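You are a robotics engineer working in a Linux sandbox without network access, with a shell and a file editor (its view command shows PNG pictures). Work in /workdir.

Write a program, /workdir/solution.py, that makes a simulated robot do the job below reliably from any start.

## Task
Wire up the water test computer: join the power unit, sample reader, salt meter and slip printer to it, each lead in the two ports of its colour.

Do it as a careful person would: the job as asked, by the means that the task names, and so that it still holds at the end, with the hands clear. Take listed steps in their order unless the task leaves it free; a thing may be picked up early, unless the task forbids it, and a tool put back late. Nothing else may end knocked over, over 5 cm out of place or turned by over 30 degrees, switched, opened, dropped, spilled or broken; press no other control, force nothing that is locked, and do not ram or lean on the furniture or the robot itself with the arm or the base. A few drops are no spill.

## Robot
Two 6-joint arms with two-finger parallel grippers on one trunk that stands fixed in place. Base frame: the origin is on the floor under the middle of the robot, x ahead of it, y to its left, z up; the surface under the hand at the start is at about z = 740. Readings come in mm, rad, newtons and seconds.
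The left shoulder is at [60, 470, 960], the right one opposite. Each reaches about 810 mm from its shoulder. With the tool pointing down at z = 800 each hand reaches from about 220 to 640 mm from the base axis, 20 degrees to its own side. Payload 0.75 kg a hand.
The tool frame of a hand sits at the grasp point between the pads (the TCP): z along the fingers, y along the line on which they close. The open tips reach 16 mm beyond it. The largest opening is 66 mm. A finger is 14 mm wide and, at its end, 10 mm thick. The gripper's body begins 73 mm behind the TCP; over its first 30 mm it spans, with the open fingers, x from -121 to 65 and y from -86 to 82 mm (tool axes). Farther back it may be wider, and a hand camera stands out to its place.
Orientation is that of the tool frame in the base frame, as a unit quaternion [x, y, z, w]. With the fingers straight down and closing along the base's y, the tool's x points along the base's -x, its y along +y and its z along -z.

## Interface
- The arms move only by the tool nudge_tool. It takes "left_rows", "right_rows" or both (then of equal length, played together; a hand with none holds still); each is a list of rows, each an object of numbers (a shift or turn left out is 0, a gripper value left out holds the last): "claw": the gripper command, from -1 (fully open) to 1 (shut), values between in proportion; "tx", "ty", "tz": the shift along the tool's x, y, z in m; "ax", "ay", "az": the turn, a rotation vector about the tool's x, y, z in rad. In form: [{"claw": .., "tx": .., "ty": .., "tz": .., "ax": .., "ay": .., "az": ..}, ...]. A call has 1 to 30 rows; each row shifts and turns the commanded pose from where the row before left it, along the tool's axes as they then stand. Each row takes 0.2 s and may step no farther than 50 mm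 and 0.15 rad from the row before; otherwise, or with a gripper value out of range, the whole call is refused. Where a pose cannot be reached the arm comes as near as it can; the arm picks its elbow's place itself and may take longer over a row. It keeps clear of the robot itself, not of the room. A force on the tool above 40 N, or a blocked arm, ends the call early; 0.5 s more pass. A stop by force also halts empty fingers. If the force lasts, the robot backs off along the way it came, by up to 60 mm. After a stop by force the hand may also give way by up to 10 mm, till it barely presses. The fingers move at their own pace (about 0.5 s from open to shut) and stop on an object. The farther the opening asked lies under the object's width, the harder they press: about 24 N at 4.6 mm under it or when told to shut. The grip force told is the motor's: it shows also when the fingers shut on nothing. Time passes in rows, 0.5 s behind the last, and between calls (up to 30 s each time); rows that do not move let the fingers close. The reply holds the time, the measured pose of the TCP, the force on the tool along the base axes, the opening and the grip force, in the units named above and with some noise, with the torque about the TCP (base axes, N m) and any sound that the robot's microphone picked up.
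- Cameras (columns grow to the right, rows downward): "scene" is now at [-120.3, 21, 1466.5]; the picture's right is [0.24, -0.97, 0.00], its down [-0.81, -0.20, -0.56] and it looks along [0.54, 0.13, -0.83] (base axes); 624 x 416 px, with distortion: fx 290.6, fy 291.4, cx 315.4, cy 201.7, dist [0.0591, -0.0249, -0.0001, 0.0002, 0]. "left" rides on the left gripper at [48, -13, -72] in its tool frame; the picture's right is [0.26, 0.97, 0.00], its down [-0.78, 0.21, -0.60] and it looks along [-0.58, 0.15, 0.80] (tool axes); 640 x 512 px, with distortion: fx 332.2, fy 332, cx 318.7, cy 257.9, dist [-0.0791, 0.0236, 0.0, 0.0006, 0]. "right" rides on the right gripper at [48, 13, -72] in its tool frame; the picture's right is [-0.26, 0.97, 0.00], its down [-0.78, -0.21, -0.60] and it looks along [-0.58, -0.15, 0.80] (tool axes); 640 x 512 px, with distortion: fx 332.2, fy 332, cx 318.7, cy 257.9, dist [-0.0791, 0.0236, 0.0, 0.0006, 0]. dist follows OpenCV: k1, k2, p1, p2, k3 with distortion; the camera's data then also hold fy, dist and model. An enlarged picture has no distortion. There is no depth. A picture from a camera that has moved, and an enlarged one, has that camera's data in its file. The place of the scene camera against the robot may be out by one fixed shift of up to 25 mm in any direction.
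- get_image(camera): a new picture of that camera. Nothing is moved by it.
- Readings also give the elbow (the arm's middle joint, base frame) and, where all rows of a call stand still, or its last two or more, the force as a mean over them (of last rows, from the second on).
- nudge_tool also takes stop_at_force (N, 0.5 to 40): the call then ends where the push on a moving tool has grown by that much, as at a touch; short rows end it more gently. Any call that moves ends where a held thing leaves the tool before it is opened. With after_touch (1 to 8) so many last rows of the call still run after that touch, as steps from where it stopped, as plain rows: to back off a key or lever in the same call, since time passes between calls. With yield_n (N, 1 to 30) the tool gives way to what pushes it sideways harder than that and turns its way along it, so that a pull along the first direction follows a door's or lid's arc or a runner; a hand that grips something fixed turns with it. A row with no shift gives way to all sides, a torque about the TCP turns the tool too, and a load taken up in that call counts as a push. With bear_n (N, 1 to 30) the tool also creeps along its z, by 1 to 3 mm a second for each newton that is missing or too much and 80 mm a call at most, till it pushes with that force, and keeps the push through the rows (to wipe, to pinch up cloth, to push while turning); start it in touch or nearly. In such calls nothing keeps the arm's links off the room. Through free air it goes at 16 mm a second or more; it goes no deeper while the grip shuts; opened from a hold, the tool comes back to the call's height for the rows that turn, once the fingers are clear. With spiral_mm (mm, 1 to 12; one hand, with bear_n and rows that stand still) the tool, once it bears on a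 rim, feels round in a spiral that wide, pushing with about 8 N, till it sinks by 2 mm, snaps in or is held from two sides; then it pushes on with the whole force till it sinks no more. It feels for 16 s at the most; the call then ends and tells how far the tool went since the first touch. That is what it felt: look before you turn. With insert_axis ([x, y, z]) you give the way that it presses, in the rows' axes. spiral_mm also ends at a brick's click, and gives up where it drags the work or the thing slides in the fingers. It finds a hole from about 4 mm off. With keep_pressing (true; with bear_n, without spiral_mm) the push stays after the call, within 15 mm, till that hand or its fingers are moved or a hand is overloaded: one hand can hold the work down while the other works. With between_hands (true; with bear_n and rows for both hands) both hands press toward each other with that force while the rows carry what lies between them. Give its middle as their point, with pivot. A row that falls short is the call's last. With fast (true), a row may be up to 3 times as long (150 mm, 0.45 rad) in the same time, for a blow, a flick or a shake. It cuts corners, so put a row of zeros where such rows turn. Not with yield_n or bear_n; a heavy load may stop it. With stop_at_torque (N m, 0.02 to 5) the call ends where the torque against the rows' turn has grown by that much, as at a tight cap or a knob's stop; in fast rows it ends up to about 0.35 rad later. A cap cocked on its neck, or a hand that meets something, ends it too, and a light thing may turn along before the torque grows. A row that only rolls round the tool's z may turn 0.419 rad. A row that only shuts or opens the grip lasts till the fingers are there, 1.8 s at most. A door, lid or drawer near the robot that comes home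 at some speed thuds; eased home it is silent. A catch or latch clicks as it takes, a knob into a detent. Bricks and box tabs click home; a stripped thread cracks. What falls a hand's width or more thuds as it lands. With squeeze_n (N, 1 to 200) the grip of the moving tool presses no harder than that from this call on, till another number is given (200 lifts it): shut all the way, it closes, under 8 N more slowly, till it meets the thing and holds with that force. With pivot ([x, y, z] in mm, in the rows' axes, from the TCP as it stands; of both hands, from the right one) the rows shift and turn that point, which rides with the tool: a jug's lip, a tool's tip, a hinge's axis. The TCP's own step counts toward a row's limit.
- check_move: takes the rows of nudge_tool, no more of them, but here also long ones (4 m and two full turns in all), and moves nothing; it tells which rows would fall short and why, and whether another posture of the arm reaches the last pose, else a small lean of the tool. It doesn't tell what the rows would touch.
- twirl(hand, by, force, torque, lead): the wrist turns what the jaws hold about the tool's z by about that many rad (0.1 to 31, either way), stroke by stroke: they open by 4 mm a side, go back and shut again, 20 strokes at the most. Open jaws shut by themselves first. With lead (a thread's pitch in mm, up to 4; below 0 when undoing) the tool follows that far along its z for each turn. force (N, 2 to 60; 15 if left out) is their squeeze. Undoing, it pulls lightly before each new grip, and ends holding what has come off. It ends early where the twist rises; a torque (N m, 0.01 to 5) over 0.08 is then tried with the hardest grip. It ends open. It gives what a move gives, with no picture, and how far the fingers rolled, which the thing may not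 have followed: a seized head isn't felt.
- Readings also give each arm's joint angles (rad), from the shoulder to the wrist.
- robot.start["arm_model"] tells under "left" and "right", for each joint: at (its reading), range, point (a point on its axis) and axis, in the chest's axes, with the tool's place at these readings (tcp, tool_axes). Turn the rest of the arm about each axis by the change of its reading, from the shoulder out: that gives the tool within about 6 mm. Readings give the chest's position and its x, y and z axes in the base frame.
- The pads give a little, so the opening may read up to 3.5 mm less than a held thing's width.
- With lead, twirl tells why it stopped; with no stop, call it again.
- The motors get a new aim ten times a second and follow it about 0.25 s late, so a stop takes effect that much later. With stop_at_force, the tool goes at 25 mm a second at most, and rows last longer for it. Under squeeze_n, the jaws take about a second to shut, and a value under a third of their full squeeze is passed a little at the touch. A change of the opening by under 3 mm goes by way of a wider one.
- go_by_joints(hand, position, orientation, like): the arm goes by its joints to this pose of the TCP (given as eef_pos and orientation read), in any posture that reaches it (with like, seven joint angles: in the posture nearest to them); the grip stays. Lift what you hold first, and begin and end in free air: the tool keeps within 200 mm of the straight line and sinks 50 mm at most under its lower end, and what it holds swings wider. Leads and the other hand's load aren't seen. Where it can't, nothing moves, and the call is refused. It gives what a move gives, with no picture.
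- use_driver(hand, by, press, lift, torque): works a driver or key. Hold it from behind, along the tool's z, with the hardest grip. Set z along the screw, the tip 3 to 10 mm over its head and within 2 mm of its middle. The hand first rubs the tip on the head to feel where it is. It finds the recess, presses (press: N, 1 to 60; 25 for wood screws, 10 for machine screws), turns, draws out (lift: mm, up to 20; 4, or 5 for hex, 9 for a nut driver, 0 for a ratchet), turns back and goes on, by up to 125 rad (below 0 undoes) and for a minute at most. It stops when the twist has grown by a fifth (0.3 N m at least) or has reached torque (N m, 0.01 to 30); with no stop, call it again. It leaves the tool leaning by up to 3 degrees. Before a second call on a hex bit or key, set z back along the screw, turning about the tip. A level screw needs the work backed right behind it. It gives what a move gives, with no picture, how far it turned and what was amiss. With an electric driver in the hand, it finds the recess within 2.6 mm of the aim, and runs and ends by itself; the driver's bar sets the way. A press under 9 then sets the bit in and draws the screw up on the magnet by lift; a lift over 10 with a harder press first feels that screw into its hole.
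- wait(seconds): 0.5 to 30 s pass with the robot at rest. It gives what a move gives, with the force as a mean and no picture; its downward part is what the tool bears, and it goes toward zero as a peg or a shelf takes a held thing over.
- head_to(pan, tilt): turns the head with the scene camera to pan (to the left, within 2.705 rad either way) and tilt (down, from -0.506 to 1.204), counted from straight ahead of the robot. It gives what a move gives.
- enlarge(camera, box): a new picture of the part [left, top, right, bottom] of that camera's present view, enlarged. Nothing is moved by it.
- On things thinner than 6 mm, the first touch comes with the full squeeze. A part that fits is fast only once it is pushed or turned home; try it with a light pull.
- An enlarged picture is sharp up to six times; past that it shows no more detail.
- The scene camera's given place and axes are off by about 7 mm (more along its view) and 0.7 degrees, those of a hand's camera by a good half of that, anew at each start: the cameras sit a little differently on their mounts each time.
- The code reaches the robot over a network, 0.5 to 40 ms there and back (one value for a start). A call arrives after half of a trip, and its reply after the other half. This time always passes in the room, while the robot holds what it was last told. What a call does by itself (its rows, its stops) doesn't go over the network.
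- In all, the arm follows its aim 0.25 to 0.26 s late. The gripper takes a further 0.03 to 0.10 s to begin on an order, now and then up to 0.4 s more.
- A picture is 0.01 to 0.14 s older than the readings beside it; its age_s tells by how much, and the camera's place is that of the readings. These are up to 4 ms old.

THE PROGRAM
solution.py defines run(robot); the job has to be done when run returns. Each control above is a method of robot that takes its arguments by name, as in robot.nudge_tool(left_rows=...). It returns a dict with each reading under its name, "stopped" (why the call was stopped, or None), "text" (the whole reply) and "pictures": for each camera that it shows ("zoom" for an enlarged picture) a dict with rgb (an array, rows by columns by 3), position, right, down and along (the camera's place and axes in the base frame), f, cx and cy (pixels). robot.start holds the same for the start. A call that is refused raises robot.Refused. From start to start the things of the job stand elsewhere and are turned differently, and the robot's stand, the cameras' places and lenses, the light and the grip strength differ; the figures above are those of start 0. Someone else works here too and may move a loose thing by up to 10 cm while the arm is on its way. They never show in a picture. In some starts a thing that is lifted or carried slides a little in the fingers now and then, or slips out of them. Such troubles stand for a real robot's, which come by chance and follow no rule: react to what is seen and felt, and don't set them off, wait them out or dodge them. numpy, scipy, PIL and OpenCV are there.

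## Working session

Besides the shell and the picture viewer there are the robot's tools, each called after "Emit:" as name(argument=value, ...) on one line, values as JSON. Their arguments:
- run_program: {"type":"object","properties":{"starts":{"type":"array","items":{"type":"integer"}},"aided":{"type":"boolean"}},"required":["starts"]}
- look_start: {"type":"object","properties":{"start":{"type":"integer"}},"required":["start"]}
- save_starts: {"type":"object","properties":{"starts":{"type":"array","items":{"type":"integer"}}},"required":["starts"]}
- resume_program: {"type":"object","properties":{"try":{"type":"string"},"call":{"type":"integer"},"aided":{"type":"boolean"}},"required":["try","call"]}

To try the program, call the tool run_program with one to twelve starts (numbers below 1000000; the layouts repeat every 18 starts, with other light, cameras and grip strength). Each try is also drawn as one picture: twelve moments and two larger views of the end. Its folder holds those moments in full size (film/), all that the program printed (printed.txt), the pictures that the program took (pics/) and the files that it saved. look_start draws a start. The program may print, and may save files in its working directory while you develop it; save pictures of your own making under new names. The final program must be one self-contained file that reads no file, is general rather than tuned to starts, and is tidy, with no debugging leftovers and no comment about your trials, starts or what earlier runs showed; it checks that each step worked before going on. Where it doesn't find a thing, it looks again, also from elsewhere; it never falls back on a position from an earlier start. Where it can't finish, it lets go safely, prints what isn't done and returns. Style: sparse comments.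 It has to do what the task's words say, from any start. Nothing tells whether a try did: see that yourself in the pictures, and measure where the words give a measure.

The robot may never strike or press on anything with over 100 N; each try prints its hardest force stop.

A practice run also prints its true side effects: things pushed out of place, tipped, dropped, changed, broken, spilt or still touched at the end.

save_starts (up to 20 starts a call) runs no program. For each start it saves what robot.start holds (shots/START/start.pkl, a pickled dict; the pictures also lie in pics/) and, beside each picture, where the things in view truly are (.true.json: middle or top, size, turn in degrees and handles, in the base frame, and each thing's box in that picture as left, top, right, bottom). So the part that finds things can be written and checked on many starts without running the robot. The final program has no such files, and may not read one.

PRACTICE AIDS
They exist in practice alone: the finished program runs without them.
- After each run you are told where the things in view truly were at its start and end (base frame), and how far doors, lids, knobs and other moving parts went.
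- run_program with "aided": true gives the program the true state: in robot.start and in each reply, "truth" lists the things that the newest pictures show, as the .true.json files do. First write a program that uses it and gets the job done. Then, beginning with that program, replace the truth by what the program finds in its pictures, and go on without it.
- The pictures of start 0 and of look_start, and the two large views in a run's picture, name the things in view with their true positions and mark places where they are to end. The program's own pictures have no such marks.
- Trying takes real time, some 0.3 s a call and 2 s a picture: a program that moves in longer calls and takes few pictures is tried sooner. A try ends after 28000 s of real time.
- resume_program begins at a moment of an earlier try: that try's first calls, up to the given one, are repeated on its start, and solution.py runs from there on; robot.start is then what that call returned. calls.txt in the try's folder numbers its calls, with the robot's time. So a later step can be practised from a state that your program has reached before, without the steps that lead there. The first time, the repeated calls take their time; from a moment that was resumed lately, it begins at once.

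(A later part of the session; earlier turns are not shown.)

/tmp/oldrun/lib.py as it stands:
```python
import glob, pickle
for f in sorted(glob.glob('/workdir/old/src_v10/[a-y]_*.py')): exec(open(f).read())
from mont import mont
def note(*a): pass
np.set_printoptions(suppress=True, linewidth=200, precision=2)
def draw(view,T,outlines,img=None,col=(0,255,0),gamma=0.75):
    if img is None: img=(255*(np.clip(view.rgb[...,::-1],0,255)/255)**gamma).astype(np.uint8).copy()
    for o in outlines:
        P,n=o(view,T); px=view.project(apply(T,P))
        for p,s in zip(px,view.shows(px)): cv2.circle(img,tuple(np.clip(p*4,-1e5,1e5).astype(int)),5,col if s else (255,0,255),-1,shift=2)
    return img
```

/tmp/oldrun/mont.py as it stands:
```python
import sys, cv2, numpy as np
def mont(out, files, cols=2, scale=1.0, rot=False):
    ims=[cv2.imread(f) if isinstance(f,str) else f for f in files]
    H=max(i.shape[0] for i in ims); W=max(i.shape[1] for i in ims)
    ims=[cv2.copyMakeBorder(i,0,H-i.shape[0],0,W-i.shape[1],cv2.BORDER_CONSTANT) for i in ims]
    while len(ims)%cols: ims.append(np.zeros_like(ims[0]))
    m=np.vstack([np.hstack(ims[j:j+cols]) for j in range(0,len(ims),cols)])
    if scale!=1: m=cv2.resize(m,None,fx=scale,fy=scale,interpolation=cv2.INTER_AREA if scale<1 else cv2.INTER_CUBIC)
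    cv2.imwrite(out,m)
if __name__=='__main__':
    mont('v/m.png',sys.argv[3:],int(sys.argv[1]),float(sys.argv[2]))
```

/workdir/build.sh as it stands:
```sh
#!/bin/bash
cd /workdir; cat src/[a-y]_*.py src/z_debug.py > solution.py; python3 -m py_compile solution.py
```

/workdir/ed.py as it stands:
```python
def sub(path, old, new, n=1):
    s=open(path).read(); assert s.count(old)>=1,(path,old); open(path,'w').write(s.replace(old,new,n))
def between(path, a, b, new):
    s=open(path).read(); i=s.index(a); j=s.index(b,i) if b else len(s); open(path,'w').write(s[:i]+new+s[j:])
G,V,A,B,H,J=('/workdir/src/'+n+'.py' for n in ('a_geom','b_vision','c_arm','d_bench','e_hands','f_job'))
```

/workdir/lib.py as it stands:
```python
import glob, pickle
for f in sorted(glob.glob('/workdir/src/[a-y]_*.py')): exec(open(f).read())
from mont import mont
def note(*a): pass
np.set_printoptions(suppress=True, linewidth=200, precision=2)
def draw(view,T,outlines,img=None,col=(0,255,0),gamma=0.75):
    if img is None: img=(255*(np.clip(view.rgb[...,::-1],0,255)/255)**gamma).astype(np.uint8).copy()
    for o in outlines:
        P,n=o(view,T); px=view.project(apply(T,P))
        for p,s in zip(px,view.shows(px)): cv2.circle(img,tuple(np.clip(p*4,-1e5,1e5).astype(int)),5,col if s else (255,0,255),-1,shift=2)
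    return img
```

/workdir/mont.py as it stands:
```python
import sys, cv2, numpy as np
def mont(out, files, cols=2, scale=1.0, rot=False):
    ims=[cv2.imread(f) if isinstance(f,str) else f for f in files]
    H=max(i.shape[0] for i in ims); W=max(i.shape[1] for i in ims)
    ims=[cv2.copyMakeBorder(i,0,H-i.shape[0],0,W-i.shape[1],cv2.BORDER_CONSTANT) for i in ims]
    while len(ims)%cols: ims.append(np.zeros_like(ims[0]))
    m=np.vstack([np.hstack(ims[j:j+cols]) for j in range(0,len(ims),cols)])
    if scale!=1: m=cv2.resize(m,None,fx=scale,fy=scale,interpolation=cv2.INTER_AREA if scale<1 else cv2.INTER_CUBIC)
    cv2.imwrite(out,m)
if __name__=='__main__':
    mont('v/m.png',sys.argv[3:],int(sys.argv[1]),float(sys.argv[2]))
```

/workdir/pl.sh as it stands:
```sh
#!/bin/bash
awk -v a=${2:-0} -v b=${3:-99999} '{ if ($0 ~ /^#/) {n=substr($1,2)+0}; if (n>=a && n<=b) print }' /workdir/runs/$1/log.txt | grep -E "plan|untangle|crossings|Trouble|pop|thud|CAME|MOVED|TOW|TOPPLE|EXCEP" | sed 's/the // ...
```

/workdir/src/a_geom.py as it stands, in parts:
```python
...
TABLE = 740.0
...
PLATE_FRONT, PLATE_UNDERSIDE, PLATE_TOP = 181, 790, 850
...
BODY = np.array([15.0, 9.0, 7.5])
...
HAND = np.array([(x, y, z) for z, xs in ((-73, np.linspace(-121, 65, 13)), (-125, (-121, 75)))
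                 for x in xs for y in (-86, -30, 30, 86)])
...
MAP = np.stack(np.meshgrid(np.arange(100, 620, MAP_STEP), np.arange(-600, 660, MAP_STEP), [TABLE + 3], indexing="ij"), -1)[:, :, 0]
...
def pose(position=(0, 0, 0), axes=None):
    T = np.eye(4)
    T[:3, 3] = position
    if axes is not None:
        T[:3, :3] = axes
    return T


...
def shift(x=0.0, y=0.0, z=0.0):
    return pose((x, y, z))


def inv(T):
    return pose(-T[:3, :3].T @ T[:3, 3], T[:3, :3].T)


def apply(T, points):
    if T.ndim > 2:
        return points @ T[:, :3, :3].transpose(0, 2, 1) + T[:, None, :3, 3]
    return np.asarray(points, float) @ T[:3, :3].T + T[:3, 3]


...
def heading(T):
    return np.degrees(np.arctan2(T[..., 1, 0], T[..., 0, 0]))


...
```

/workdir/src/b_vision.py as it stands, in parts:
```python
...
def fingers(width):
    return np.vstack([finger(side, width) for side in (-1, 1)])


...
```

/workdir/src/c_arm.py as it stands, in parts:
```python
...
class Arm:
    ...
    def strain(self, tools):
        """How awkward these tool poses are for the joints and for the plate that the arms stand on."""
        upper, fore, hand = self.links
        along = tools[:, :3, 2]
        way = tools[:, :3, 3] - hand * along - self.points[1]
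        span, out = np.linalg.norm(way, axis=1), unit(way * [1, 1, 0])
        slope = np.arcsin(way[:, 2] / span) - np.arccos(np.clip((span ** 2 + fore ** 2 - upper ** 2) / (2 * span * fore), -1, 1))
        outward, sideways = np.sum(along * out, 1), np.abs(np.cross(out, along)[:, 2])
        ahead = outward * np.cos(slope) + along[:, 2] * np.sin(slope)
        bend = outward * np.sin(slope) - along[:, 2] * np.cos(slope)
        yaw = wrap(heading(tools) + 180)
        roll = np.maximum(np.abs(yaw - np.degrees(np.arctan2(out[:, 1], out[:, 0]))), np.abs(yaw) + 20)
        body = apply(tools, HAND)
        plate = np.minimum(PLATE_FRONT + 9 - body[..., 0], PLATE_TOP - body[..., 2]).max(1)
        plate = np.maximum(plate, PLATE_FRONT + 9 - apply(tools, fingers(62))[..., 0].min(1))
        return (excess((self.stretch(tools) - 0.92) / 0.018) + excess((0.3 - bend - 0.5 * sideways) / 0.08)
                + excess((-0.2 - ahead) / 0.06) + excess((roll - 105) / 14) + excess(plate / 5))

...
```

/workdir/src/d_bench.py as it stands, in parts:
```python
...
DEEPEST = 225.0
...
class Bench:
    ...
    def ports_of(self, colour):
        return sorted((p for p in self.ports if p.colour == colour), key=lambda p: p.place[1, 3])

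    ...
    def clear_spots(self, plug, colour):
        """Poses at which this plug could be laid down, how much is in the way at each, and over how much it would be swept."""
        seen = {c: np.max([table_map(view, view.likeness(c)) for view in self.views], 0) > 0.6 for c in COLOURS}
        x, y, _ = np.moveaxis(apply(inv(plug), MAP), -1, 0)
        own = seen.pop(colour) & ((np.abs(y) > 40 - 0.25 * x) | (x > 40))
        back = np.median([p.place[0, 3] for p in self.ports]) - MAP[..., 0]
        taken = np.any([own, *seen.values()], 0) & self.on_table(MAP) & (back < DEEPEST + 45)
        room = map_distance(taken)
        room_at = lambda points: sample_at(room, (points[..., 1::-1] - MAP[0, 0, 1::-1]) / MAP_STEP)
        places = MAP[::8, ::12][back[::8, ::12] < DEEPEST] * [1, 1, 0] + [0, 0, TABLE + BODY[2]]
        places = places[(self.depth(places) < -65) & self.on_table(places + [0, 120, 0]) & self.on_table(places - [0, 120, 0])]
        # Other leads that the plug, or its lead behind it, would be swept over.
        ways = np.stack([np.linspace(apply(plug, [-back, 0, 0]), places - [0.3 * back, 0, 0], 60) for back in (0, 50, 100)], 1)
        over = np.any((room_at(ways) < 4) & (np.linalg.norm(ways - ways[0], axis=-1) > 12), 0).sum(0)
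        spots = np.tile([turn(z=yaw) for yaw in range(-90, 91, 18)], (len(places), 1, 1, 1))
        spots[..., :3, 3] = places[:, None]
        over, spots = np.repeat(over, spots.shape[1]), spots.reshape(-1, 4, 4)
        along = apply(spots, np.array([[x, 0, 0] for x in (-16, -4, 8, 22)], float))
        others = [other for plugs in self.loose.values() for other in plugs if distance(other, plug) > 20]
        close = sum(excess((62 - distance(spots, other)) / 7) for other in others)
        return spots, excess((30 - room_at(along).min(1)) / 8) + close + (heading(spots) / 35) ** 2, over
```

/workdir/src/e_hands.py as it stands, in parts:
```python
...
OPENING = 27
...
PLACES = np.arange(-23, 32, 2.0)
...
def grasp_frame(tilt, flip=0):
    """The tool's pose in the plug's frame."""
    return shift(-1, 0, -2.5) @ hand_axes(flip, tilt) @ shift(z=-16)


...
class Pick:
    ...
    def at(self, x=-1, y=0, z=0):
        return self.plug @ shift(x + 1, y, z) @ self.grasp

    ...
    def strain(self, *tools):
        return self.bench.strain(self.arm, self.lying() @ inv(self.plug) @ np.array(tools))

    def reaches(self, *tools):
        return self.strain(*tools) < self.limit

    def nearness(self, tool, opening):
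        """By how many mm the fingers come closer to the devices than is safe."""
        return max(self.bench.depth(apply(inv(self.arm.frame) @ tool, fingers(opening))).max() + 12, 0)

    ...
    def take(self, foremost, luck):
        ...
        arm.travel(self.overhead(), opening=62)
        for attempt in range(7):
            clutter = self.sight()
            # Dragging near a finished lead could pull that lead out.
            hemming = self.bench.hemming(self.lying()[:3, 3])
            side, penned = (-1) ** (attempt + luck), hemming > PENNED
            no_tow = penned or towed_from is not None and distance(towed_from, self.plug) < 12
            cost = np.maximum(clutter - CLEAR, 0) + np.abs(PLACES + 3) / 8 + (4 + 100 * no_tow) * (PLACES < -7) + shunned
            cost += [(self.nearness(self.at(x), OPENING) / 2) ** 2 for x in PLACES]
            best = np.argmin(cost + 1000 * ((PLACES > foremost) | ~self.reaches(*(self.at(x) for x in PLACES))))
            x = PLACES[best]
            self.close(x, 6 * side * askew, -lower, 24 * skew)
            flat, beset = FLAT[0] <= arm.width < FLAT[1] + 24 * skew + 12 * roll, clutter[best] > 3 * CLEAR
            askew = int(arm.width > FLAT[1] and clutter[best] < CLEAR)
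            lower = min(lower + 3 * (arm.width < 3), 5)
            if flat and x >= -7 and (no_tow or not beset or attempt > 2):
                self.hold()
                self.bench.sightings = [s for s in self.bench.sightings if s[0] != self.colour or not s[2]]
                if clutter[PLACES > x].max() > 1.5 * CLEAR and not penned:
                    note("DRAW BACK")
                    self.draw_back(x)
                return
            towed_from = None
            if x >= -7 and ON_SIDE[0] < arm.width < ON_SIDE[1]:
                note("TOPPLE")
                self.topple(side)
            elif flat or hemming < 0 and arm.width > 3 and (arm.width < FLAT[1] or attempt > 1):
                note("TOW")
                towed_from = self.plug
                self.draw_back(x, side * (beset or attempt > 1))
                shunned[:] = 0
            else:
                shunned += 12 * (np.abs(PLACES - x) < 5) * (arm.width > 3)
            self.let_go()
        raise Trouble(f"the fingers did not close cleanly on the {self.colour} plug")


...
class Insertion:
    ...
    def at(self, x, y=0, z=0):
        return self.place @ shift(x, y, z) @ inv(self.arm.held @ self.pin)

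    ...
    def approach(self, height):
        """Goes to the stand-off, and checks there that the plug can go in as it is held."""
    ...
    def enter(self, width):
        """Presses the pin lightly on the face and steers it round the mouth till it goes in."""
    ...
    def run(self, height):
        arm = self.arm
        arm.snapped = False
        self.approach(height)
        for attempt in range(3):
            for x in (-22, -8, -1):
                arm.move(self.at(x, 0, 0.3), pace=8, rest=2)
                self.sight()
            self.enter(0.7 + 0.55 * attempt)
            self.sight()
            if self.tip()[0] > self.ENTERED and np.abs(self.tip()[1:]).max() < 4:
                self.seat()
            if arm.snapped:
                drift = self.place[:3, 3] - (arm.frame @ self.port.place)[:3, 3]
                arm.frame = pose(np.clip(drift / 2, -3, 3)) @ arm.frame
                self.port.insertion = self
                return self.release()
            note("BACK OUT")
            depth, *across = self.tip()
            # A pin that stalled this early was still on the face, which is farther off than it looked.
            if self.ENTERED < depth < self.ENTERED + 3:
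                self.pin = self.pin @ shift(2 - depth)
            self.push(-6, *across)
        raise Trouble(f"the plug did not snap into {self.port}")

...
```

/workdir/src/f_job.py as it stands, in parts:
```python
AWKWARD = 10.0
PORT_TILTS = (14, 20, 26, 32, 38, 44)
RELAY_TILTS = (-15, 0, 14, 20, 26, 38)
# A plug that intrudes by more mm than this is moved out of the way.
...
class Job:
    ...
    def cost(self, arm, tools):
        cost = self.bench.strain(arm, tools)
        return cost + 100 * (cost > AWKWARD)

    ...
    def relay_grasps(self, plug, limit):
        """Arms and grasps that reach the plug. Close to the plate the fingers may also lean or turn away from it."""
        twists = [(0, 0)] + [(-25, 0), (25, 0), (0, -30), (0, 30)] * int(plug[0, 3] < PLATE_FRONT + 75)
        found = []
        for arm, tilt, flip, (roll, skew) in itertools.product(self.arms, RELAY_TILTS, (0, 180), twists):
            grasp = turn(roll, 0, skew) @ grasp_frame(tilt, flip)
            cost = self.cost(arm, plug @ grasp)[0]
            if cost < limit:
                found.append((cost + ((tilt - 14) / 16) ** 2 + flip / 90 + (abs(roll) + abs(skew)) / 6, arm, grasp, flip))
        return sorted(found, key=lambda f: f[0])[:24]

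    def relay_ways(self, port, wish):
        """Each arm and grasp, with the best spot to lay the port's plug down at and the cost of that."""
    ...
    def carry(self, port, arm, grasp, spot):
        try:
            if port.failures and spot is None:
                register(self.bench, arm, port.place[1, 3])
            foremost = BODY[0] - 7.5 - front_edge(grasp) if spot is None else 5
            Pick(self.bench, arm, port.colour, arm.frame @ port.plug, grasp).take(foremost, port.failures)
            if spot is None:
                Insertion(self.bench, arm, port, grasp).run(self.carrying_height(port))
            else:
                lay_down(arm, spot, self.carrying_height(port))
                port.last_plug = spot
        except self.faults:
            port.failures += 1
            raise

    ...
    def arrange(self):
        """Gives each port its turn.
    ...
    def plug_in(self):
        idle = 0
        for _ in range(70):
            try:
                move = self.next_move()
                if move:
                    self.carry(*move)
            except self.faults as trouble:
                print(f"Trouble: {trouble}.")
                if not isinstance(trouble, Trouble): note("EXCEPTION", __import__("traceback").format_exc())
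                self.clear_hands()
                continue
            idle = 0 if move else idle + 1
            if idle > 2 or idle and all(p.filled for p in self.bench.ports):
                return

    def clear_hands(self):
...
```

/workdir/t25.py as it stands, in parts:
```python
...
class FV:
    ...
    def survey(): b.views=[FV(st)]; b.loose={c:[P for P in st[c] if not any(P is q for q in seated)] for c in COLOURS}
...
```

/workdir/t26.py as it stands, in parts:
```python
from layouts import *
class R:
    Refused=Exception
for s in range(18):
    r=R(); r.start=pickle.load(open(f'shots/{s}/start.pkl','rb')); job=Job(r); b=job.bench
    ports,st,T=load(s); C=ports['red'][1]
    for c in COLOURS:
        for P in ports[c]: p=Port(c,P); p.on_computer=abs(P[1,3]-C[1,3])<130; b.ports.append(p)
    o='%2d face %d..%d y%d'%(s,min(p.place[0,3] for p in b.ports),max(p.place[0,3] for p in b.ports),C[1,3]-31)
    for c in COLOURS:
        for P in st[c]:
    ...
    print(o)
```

View /workdir/v/m.png

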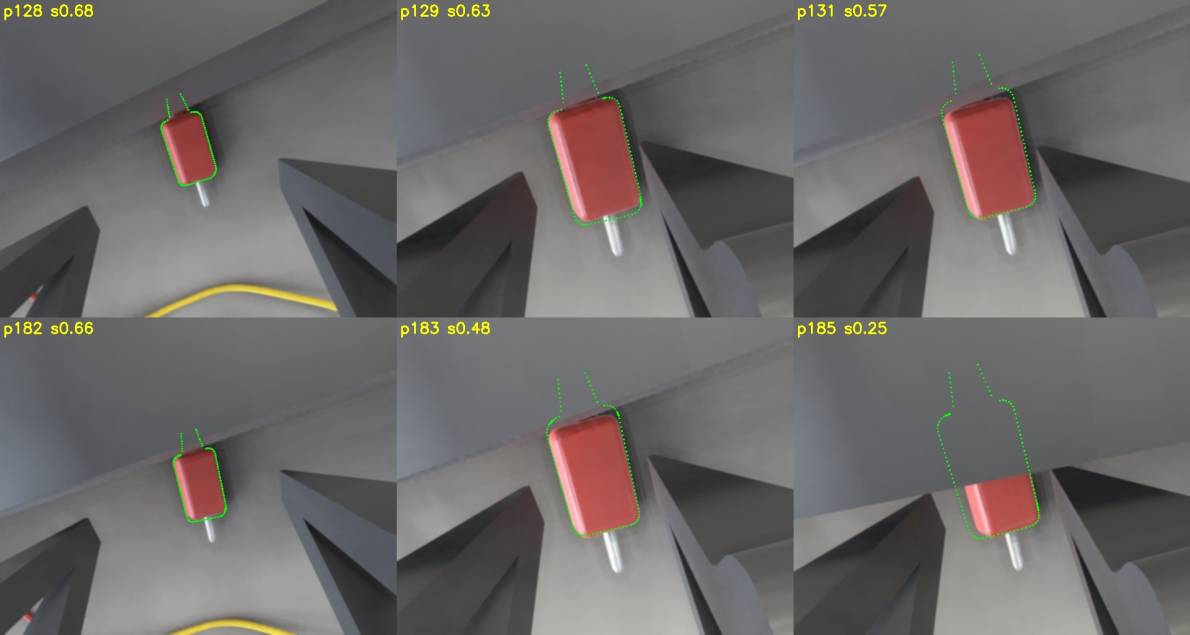

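```bash
cd /workdir; cat > /tmp/e.py <<'EOF'
from ed import *
sub(A, "plate = np.maximum(plate, PLATE_FRONT + 9 - apply(tools, fingers(62))[..., 0].min(1))", "plate = np.maximum(plate, 2 * (PLATE_FRONT + 9 - apply(tools, fingers(62))[..., 0].min(1)))")
sub(B, '''        places = MAP[::8, ::12][back[::8, ::12] < DEEPEST] * [1, 1, 0] + [0, 0, TABLE + BODY[2]]
''', '''        in_reach = (back < DEEPEST) & (MAP[..., 0] + min(arm.frame[0, 3] for arm in self.arms) > PLATE_FRONT + 48)
        places = MAP[::8, ::12][in_reach[::8, ::12]] * [1, 1, 0] + [0, 0, TABLE + BODY[2]]
''')
sub(H, '''            cost += [(self.nearness(self.at(x), OPENING) / 2) ** 2 for x in PLACES]
            best = np.argmin(cost + 1000 * ((PLACES > foremost) | ~self.reaches(*(self.at(x) for x in PLACES))))
''', '''            tools = [self.at(x) for x in PLACES]
            cost += np.maximum(self.strain(*tools) - AWKWARD, 0) + [(self.nearness(tool, OPENING) / 2) ** 2 for tool in tools]
            best = np.argmin(cost + 1000 * ((PLACES > foremost) | ~self.reaches(*tools)))
''')
sub(H, '''            lower = min(lower + 3 * (arm.width < 3), 5)
''', '''            short = arm.tool[2, 3] > tools[best][2, 3] + 8
            lower = min(lower + 3 * (arm.width < 3 and not short), 5)
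''')
sub(H, "shunned += 12 * (np.abs(PLACES - x) < 5) * (arm.width > 3)", "shunned += (np.abs(PLACES - x) < 5) * (12 * (arm.width > 3) + 50 * short)")
sub(J, "cost = self.cost(arm, plug @ grasp)[0]\n", "cost = np.min(self.cost(arm, [plug @ grasp, plug @ shift(8) @ grasp]) + [0, 4])\n")
sub(J, "if spot is None else 5\n", "if spot is None else 9\n")
sub(J, '''            idle = 0 if move else idle + 1
''', '''            idle = 0 if move else idle + 1
            if idle:
                self.bench.sightings = []
''')
EOF
python3 /tmp/e.py; ./build.sh; cat t25.py | head -50; timeout 400 python3 t25.py 7 2 8 5 2>&1 | tail -4 | cut -c1-260
```

```text
# dry run of the planner on the true layouts (leads drawn as Bezier curves)
from layouts import *
import lib,sys
class R:
    Refused=Exception
    def check_move(self,**k): return {'text':''}
TOP={0:['yellow'],3:['yellow'],15:['yellow'],9:['yellow','black']}
BGR=dict(black=(30,30,30),blue=(255,80,0),red=(0,0,230),yellow=(0,190,220))
def curve(a,b):
    t=np.linspace(0,1,200)[:,None]
    for k in range(30,400,10):
        q=np.array([apply(a,[-25,0,0]),apply(a,[-25-k,0,0]),apply(b,[-25-k,0,0]),apply(b,[-25,0,0])])
        cv=(1-t)**3*q[0]+3*t*(1-t)**2*q[1]+3*t*t*(1-t)*q[2]+t**3*q[3]
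        if np.linalg.norm(np.diff(cv,axis=0),axis=1).sum()>440: break
    return np.vstack([np.linspace(apply(a,[15,0,0]),q[0],20),cv,np.linspace(q[3],apply(b,[15,0,0]),20)])
class FV:
    def __init__(s,st): s.st=st
    def likeness(s,c):
        m=np.zeros(MAP.shape[:2],np.float32); cv=curve(*s.st[c]); cv2.polylines(m,[((cv[:,1::-1]-MAP[0,0,1::-1])/1.5).astype(np.int32)],False,1,3); return m
lib.table_map=lambda v,m:m
ims=[]
for s in map(int,sys.argv[1:]):
    r=R(); r.start=pickle.load(open(f'shots/{s}/start.pkl','rb')); job=Job(r); b=job.bench
    ports,st,T=load(s); C=ports['red'][1]
    for c in COLOURS:
        for P in ports[c]: p=Port(c,P); p.on_computer=abs(P[1,3]-C[1,3])<130; b.ports.append(p)
    seated=[]; ups=list(TOP.get(s,['black'] if s in(1,2,13,14) else []))
    def survey(): b.views=[FV(st)]; b.loose={c:[P for P in st[c] if not any(P is q for q in seated)] for c in COLOURS}
    b.survey=survey; b.crossings=lambda *a:list(ups)
    o='%2d'%s; im=np.full((200,470,3),235,np.uint8); px=lambda p:(int((620-p[1])*0.4),int((620-p[0])*0.4))
    for c in COLOURS:
        for P in ports[c]: cv2.circle(im,px(P[:3,3]),5,BGR[c],-1)
        cv2.polylines(im,[np.array([px(p) for p in curve(*st[c])])],False,BGR[c],1)
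    for k in range(25):
        w0={p:p.waits for p in b.ports}
        try: m=job.next_move()
        except Trouble as e: o+=' !!'+str(e); break
        if not m: break
        port,arm,grasp,spot=m; wish=port.waits>w0[port]
        i=[P is port.plug for P in st[port.colour]].index(True); nm=port.colour[:3]+'RL'[b.ports_of(port.colour).index(port)]
        if port in job.far_pair() and ups and (wish or spot is None): ups.pop(0)
        if spot is None: new=port.place@shift(-15); seated.append(new); port.filled=True; o+=' '+nm
        else:
            new=spot.copy()
            o+=' %s%s(%d,%d,%d°%s%d)'%(nm,'w' if wish else 'r',-b.depth(new[:3,3]),new[1,3]-C[1,3]+31,heading(new),arm.side[0],round(np.degrees(np.arcsin(grasp[0,2]))))
            cv2.line(im,px(port.plug[:3,3]),px(new[:3,3]),(170,170,170),1); cv2.arrowedLine(im,px(apply(new,[-25,0,0])),px(apply(new,[25,0,0])),BGR[port.colour],3,tipLength=.3)
        st[port.colour][i]=new
    print(o,flush=True); cv2.putText(im,str(s),(3,15),0,.5,(0,120,0),2); cv2.rectangle(im,(0,0),(469,199),(0,0,0)); ims.append(im)
mont('v/m.png',ims,3,1)
 7 redLw(198,-132,0°r-15) redRr(114,-132,89°r-15) redR bluRw(78,84,0°l20) bluRw(66,-42,-18°l20) bluL blaR blaL yelLr(90,12,0°l14) yelL yelRr(102,-132,0°r0) yelR bluR redLr(162,-42,0°r-15) redL
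 2 redLw(173,-213,0°r14) redLw(197,-195,0°r0) redR bluRw(197,129,0°l14) bluL blaLw(113,147,0°l14) blaR blaL yelL yelR bluRr(125,3,0°l14) bluR redLr(125,-51,-18°r0) redL
 8 redR bluRw(224,195,0°l0) bluL yelL yelR blaR blaL bluRr(122,-2,-18°l0) bluR redLr(134,-56,-18°r14) redL
 5 redLw(216,-212,0°r14) redR bluRw(214,237,0°l14) bluL yelL yelR blaR blaL bluRr(73,3,0°l14) bluR redLr(172,-50,0°r14) redL
```

```bash
cd /workdir; cat gaps.sh; ./gaps.sh 039; for s in 168 173; do grep -B3 "passed its limit" runs/039_start$s/log.txt | cut -c1-150; done
```

```text
#!/bin/bash
for r in /workdir/runs/$1_*; do echo -n "$(basename $r): "; grep -E "inspect" $r/log.txt | sed -E 's/the ([a-z]+) port of the ([a-z]+)( [a-z]+)? gap/\1-\2/' | awk '{printf "%s ", ($5>0.9? $4":"$5 : $5)}'; for k in TOW DRAW "BACK OUT" TOPPLE " wide " EXCEPTION "CAME OUT" "MOVED" pop thud; do n=$(grep -c "$k" $r/log.txt); [ $n -gt 0 ] && echo -n "| $k $n "; done; echo; done
039_start168: blue-computer:1.00 0.80 0.30 0.40 black-computer:1.10 black-computer:1.30 0.50 0.90 0.20 0.64 0.60 0.20 | DRAW 5 | BACK OUT 1 
039_start173: 0.60 0.40 0.40 0.30 0.20 yellow-computer:5.30 yellow-computer:5.50 yellow-computer:1.85 yellow-computer:1.60 0.28 0.60 yellow-slip:0.92 | DRAW 4 | BACK OUT 1 | MOVED 1 | pop 1 
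039_start174: black-computer:1.00 black-computer:1.10 0.10 0.30 0.40 0.40 0.50 0.80 0.60 0.30 | TOW 2 | DRAW 2 
039_start178: blue-computer:1.00 0.90 0.32 0.40 0.50 0.20 0.10 0.86 0.50 0.90 | DRAW 2 
039_start179: 0.90 0.60 0.60 0.40 0.40 0.90 0.50 -0.10 | DRAW 3 
039_start187: 0.20 0.50 0.40 0.10 0.70 0.30 0.60 | TOW 1 | DRAW 4 
039_start188: 0.60 blue-sample:1.60 blue-sample:1.70 blue-sample:1.60 blue-sample:1.60 0.30 0.10 0.60 0.80 0.60 red-salt:1.00 0.90 red-salt:1.10 0.30 | TOW 1 | DRAW 1 
039_start198: blue-computer:0.91 0.30 0.40 0.30 0.10 0.83 0.50 0.30 | DRAW 3 
#325 p69 enter [2.9 -0.3 -0.6] [4.4 -11.1 -5.6]
#326 p69 enter [2.9 -0.1 -0.3] [-0.7 -2.7 -8.6]
#327 p69 enter [3.8 -0.2 -0.7] [-22.8 28.8 7.1]
#328 p69 !! ['stopped in row 3 (left hand): the force on the tool passed its limit at 40 N (the readings are from after the stop)']
#328 p69 enter [4.3 0.1 -0.7] [-1.5 0.7 1.5]
#329 p69 !! ['stopped in row 5 (left hand): the force on the tool passed its limit at 40 N (the readings are from after the stop)']
#196 p37 seat [14.2 -2.3 -1.3] [-22.7 -12.3 -3.0] False
#197 p37 seat [18.4 -5.3 -2.4] [-21.5 -14.0 -3.6] False
#197 p37 BACK OUT
#198 p37 !! ['heard: snap', 'stopped in row 10 (right hand): the force on the tool passed its limit at 40 N (the readings are from after the stop)']
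```

```bash
cd /workdir; cat lib.py | head -20; sed -n '/^#18[5-9]/,/^#215/p' runs/039_start173/log.txt | cut -c1-170 | head -50; ./pl.sh 039_start173 160 260
```

```text
import glob, pickle
for f in sorted(glob.glob('/workdir/src/[a-y]_*.py')): exec(open(f).read())
from mont import mont
def note(*a): pass
np.set_printoptions(suppress=True, linewidth=200, precision=2)
def draw(view,T,outlines,img=None,col=(0,255,0),gamma=0.75):
    if img is None: img=(255*(np.clip(view.rgb[...,::-1],0,255)/255)**gamma).astype(np.uint8).copy()
    for o in outlines:
        P,n=o(view,T); px=view.project(apply(T,P))
        for p,s in zip(px,view.shows(px)): cv2.circle(img,tuple(np.clip(p*4,-1e5,1e5).astype(int)),5,col if s else (255,0,255),-1,shift=2)
    return img
#185 p36 enter [2.8 0.4 0.5] [-11.7 -17.3 3.2]
#186 p36 enter [3.9 -0.1 -1.4] [-9.4 -10.8 3.2]
#187 p36 enter [5.1 0.1 -1.5] [-13.9 -17.9 5.5]
#188 p36 enter [7.6 -0.7 -2.0] [-15.7 -19.9 5.3]
#189 p37 held [-0.2 0.1 0.0 -0.1 0.7 0.0] 0.96 51 0.35
#189 p37 near [-0.7 -0.6 -1.4 0.0 0.1 -0.1] 1.00 27 tip [8.3 0.0 -0.6 -0.3 0.5 0.2]
#190 p37 seat [9.4 0.1 -0.7] [-8.3 -3.1 0.7] False
#191 p37 seat [9.5 0.0 -0.7] [-12.2 -5.5 1.5] False
#192 p37 seat [9.7 0.0 -0.8] [-14.3 -7.8 1.6] False
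#193 p37 seat [10.4 -0.4 -1.2] [-19.8 -12.6 0.2] False
#194 p37 seat [10.5 -0.5 -1.2] [-18.1 -7.9 -0.3] False
#195 p37 seat [11.3 -0.5 -1.3] [-23.3 -15.3 -1.4] False
#196 p37 seat [14.2 -2.3 -1.3] [-22.7 -12.3 -3.0] False
#197 p37 seat [18.4 -5.3 -2.4] [-21.5 -14.0 -3.6] False
#197 p37 BACK OUT
#198 p37 !! ['heard: snap', 'stopped in row 10 (right hand): the force on the tool passed its limit at 40 N (the readings are from after the stop)']
#199 p37 !! ['heard: pop']
#200 p38 held [-0.1 0.1 -0.1 0.1 2.2 0.3] 0.93 51 1.20
#200 p38 near [6.2 -0.7 3.0 -0.3 -1.1 1.2] 0.98 98 tip [-25.9 0.1 1.2 0.4 1.0 -1.4]
#202 p39 held [-0.1 0.1 -0.1 0.1 2.2 0.1] 0.83 50 1.18
#202 p39 near [0.2 -1.4 -1.4 0.0 0.3 0.1] 0.99 37 tip [-8.3 2.7 4.5 0.5 -0.6 -0.4]
#204 p40 held [-0.3 0.2 0.0 0.2 2.6 0.6] 0.96 51 1.36
#204 p40 near [-0.3 -1.1 -1.3 0.0 0.2 -0.0] 0.99 36 tip [-1.7 1.6 0.3 -0.1 2.5 0.1]
#205 p40 enter [3.2 0.7 0.2] [-1.4 2.0 4.9]
#206 p40 enter [5.1 1.4 0.0] [-15.3 -18.9 4.8]
#207 p40 enter [7.4 1.1 -0.2] [-15.8 -20.6 5.5]
#208 p41 held [-0.1 0.0 0.0 0.2 1.2 0.2] 0.91 50 0.57
#208 p41 near [-0.0 0.9 -0.1 0.0 0.1 -0.1] 1.00 28 tip [7.5 0.3 -0.1 -0.1 0.1 0.1]
#209 p41 seat [8.1 0.0 -0.5] [-17.1 -11.8 1.7] True
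#210 p41 seat [8.4 -0.1 -0.6] [-19.0 -15.9 2.6] True
#217 p41 PORT MOVED the blue port of the computer <512 19 780 y0>
#217 p41 loose black ((0.95, <414 237 747 y-9>), (0.95, <389 86 747 y-9>))
#217 p41 loose blue ((0.97, <314 276 747 y-24>))
#217 p41 loose red ((0.97, <300 -140 747 y48>))
#217 p41 loose yellow ((0.98, <396 -105 747 y15>))
#218 p41 plan the yellow port of the slip printer <396 -105 747 y15> right tilt 20.00 cost 0.02 spot None 
#220 p42 plug yellow 0.79 0.96 [-0.5 -17.2 -8.0 -8.9 -1.7 6.8]
#222 p43 plug2 [0.0 0.0 0.0 -7.5 0.4 0.0] 0.98 clutter (0, 1, 1, 1, 0, 0, 0, 0, 0, 0, 0, 0, 0, 0)
#224 p43 miss [-0.9 2.7 -0.1]
#226 p43 grip -3.00 0 17.00
#228 p44 held [0.9 -0.1 1.9 -0.5 -0.9 0.2] 0.96 51
#229 p45 port [-0.3 5.2 -5.7 -3.0 0.2 3.5] 0.93 59
#229 p45 port [2.1 5.1 -5.7 0.6 -0.2 -10.6] 0.67 60
#229 p45 port [-2.1 5.2 -5.3 -4.9 -0.3 7.7] 0.98 60
#231 p46 port [-0.8 7.0 -3.9 -6.3 -1.1 7.9] 0.97 151
#231 p46 front edge 2.32
#233 p47 held [0.2 -0.1 -0.2 -0.4 -0.7 -0.2] 0.97 53 0.33
#233 p47 near [-1.0 -5.2 -0.9 -0.9 0.0 -0.2] 0.98 127 tip [-20.5 4.6 0.3 0.8 0.2 0.7]
#235 p48 held [0.4 -0.2 -0.4 -0.2 -1.1 -0.3] 0.86 52 0.49
#235 p48 near [-0.3 -2.1 -0.0 -0.1 0.6 -0.1] 0.99 78 tip [-8.3 1.8 -0.4 0.0 -0.6 -0.1]
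#165 p28 plan yellow computer <390 -23 y-12> right t38 c2.48 
#199 p37 !! ['heard: pop']
#217 p41 PORT MOVED blue computer <512 19 780 y0>
#218 p41 plan yellow slip printer <396 -105 y15> right t20 c0.02 
#255 p50 plan black computer <388 86 y-9> left t20 c0.02 
```

```bash
cd /workdir; cat > /tmp/e.py <<'EOF'
from ed import *
sub(H, '''        arm.snapped = False
        self.approach(height)
        for attempt in range(3):
''', '''        self.approach(height)
        for attempt in range(3):
''')
sub(H, '''            self.enter(0.7 + 0.55 * attempt)
''', '''            arm.snapped = False
            self.enter(0.7 + 0.55 * attempt)
''')
EOF
python3 /tmp/e.py; sed -e '/^    for k in range(25):/,$d' t25.py > /tmp/t.py; cat >> /tmp/t.py <<'EOF'
    for step in range(2):
        b.survey(); job.arrange()
        L,Rr=b.ports_of('red')[::-1]
        if step==0:
            for c,a,g,sp in sorted(job.relay_ways(L,lambda s:0),key=lambda w:w[0])[:4]: print('L wish %.1f'%c,a.side,round(np.degrees(np.arcsin(g[0,2]))),sp[:2,3],heading(sp).round())
        ways=sorted(job.relay_ways(Rr,None),key=lambda w:w[0])
        for c,a,g,sp in ways[:6]: print('R %.1f'%c,a.side,np.degrees(Rotation.from_matrix((g@inv(grasp_frame(0)))[:3,:3]).as_rotvec()).round(),sp[:2,3],heading(sp).round(), b.strain(a,Rr.plug@g), b.strain(a,sp@g))
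        i=[P is L.plug for P in st['red']].index(True); st['red'][i]=pose((235,-132,747.5))
EOF
cp /tmp/t.py t26.py; python3 t26.py 7
```

```text
L wish 14.8 right -15 [ 232. -132.] 0.0
L wish 25.7 right 0 [ 232. -132.] -36.0
L wish 28.2 right -15 [ 232. -132.] 0.0
L wish 28.2 right -15 [ 232. -132.] 0.0
R 20.4 right [ 0. 15.  0.] [ 304. -420.] -72.0 [0.29] [0.]
R 22.5 right [-4. 15. 30.] [ 316. -168.] 54.0 [2.26] [0.]
R 24.1 right [  4.  15. -30.] [ 316. -384.] -54.0 [6.15] [0.]
R 25.1 right [-25.  -0.  -0.] [ 316. -240.] 18.0 [18.85] [0.]
R 27.4 right [-25.  15.  -3.] [ 328. -222.] 54.0 [3.3] [2.95]
R 35.7 right [25. 15.  3.] [ 316. -402.] -54.0 [17.86] [2.95]
R 18.9 right [ 0. 15.  0.] [ 316. -132.] 90.0 [0.29] [0.13]
R 21.5 right [-4. 15. 30.] [ 316. -168.] 54.0 [2.26] [0.]
R 24.1 right [  4.  15. -30.] [ 316. -384.] -54.0 [6.15] [0.]
R 24.5 right [-25.  -0.  -0.] [ 316. -132.] 18.0 [18.85] [0.]
R 27.0 right [-25.  15.  -3.] [ 328. -114.] 54.0 [3.3] [2.95]
R 35.7 right [25. 15.  3.] [ 316. -402.] -54.0 [17.86] [2.95]
```

```bash
cd /workdir; cat >> t26.py <<'EOF'
    a=job.arms[1]
    for t in (-15,-8,0,7,14):
        print(t,[float(b.strain(a,shift(dx)@Rr.plug@grasp_frame(t))[0].round(1)) for dx in (-6,0,6,12,20)], [float(b.strain(a,pose((x,-222,747.5))@grasp_frame(t))[0].round(1)) for x in (280,300,320,340,352)])
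    print(Rr.plug[:3,3], heading(Rr.plug)); print(apply(Rr.plug@grasp_frame(0),HAND)[[48,49,50,51,-1,-2,-3,-4]])
EOF
python3 t26.py 7 | tail -15; grep -h "plan the red" runs/0[23]*_start{7,25,43,61,79,97,115,133,169}/log.txt 2>/dev/null | awk '$1<"#200" || length($1)<4' | cut -c1-130 | head -30
```

```text
R 35.7 right [25. 15.  3.] [ 316. -402.] -54.0 [17.86] [2.95]
-15 [1.5, 0.3, 0.3, 0.3, 0.0] [117.8, 220.6, 291.4, 291.4, 291.4]
-8 [4.4, 4.4, 2.8, 2.8, 2.0] [14.0, 99.7, 188.8, 188.8, 188.8]
0 [10.9, 10.9, 10.9, 10.9, 10.9] [0.0, 17.6, 67.2, 104.0, 104.0]
7 [26.6, 26.4, 26.2, 26.0, 25.8] [0.0, 0.0, 9.2, 49.5, 54.5]
14 [53.0, 52.9, 52.8, 52.6, 52.4] [0.0, 0.0, 0.0, 3.4, 18.1]
[ 226.03 -363.51  747.  ] -7.0
[[ 150.04 -440.83  833.5 ]
 [ 156.87 -385.25  833.5 ]
 [ 164.18 -325.69  833.5 ]
 [ 171.   -270.11  833.5 ]
 [ 161.08 -268.89  885.5 ]
 [ 154.25 -324.47  885.5 ]
 [ 146.94 -384.03  885.5 ]
 [ 140.12 -439.61  885.5 ]]
#49 p6 plan the red port of the computer <256 -231 747 y-6> right tilt -15.00 cost 13.02 spot <232 -132 747 y0> wish
#76 p12 plan the red port of the salt meter <243 -379 747 y-9> right tilt 0.00 cost 14.10 spot <292 -276 747 y0> 
#103 p18 plan the red port of the salt meter <286 -265 747 y6> right tilt 14.00 cost 1.46 spot None 
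#38 p3 plan the red port of the computer <245 -212 747 y-6> right tilt -15.00 cost 12.75 spot <220 -150 747 y0> wish
#69 p10 plan the red port of the salt meter <236 -383 747 y-3> right tilt 0.00 cost 14.78 spot <280 -276 747 y0> 
#97 p16 plan the red port of the salt meter <270 -267 747 y9> right tilt 0.00 cost 12.34 spot <292 -204 747 y0> 
#116 p21 plan the red port of the salt meter <278 -275 743 y12> right tilt 14.00 cost 9.90 spot None 
#38 p3 plan the red port of the salt meter <226 -365 747 y-6> right tilt 0.00 cost 14.38 spot <280 -276 747 y0> 
#68 p7 plan the red port of the computer <245 -212 747 y-6> right tilt -15.00 cost 14.65 spot <280 -42 747 y0> 
#85 p9 plan the red port of the computer <275 -32 747 y3> left tilt 14.00 cost 1.96 spot None 
#166 p24 plan the red port of the computer <277 -12 747 y15> left tilt 14.00 cost 5.82 spot None 
#43 p3 plan the red port of the computer <238 -226 747 y-6> right tilt -15.00 cost 12.81 spot <220 -150 747 y0> wish
#74 p10 plan the red port of the salt meter <221 -380 747 y-9> right tilt 0.00 cost 13.28 spot <280 -294 747 y0> 
#102 p16 plan the red port of the salt meter <270 -285 747 y6> right tilt 14.00 cost 4.50 spot None 
#43 p3 plan the red port of the computer <243 -229 747 y-9> right tilt -15.00 cost 12.84 spot <220 -150 747 y0> wish
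#75 p10 plan the red port of the salt meter <232 -401 747 y-9> right tilt 0.00 cost 13.66 spot <280 -294 747 y0> 
#103 p16 plan the red port of the salt meter <274 -284 747 y3> right tilt 14.00 cost 0.97 spot None 
#187 p33 plan the red port of the salt meter <303 -249 747 y15> right tilt 14.00 cost 0.88 spot None 
#1015 p195 plan the red port of the computer <281 -75 747 y15> left tilt 14.00 cost 4.30 spot None 
#1094 p211 plan the red port of the computer <339 8 747 y9> left tilt 26.00 cost 0.06 spot None 
#1132 p220 plan the red port of the salt meter <286 -358 747 y-72> right tilt 14.00 cost 2.93 spot None 
#43 p3 plan the red port of the computer <242 -229 747 y-9> right tilt -15.00 cost 12.84 spot <220 -150 747 y0> wish
#68 p7 plan the red port of the salt meter <223 -380 747 y-9> right tilt 0.00 cost 14.04 spot <280 -294 747 y0> 
#90 p10 plan the red port of the salt meter <271 -283 747 y6> right tilt 14.00 cost 3.47 spot None 
#33 p3 plan the red port of the computer <258 -193 747 y-9> right tilt -15.00 cost 12.73 spot <232 -132 747 y0> wish
#64 p10 plan the red port of the salt meter <238 -347 747 y-6> right tilt 0.00 cost 14.69 spot <352 -186 747 y0> 
#92 p16 plan the red port of the salt meter <345 -178 747 y18> right tilt 20.00 cost 0.02 spot None 
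```

```bash
cd /workdir; cat > /tmp/e.py <<'EOF'
from ed import *
sub(J, "RELAY_TILTS = (-15, 0, 14, 20, 26, 38)", "RELAY_TILTS = (-15, -7, 0, 14, 20, 26, 38)")
EOF
python3 /tmp/e.py; ./build.sh; timeout 400 python3 t25.py 7 2 14 2>&1 | tail -3 | cut -c1-260
```

```text
 7 redLw(198,-132,0°r-15) redRr(114,-132,89°r-15) redR bluRw(78,84,0°l20) bluRw(66,-42,-18°l20) bluL blaR blaL yelLr(90,12,0°l14) yelL yelRr(162,-60,0°r-7) yelR bluR redLr(162,-42,0°r-15) redL
 2 redLw(173,-213,0°r14) redLw(197,-195,0°r0) redR bluRw(197,129,0°l14) bluL blaLw(113,147,0°l14) blaR blaL yelL yelR bluRr(125,3,0°l14) bluR redLr(125,-51,-18°r0) redL
14 redLw(211,-219,18°r14) redR bluRw(210,158,0°l14) bluL blaLw(174,104,0°l14) blaR blaL yelL yelR bluR redLr(201,-111,18°r14) redL
```

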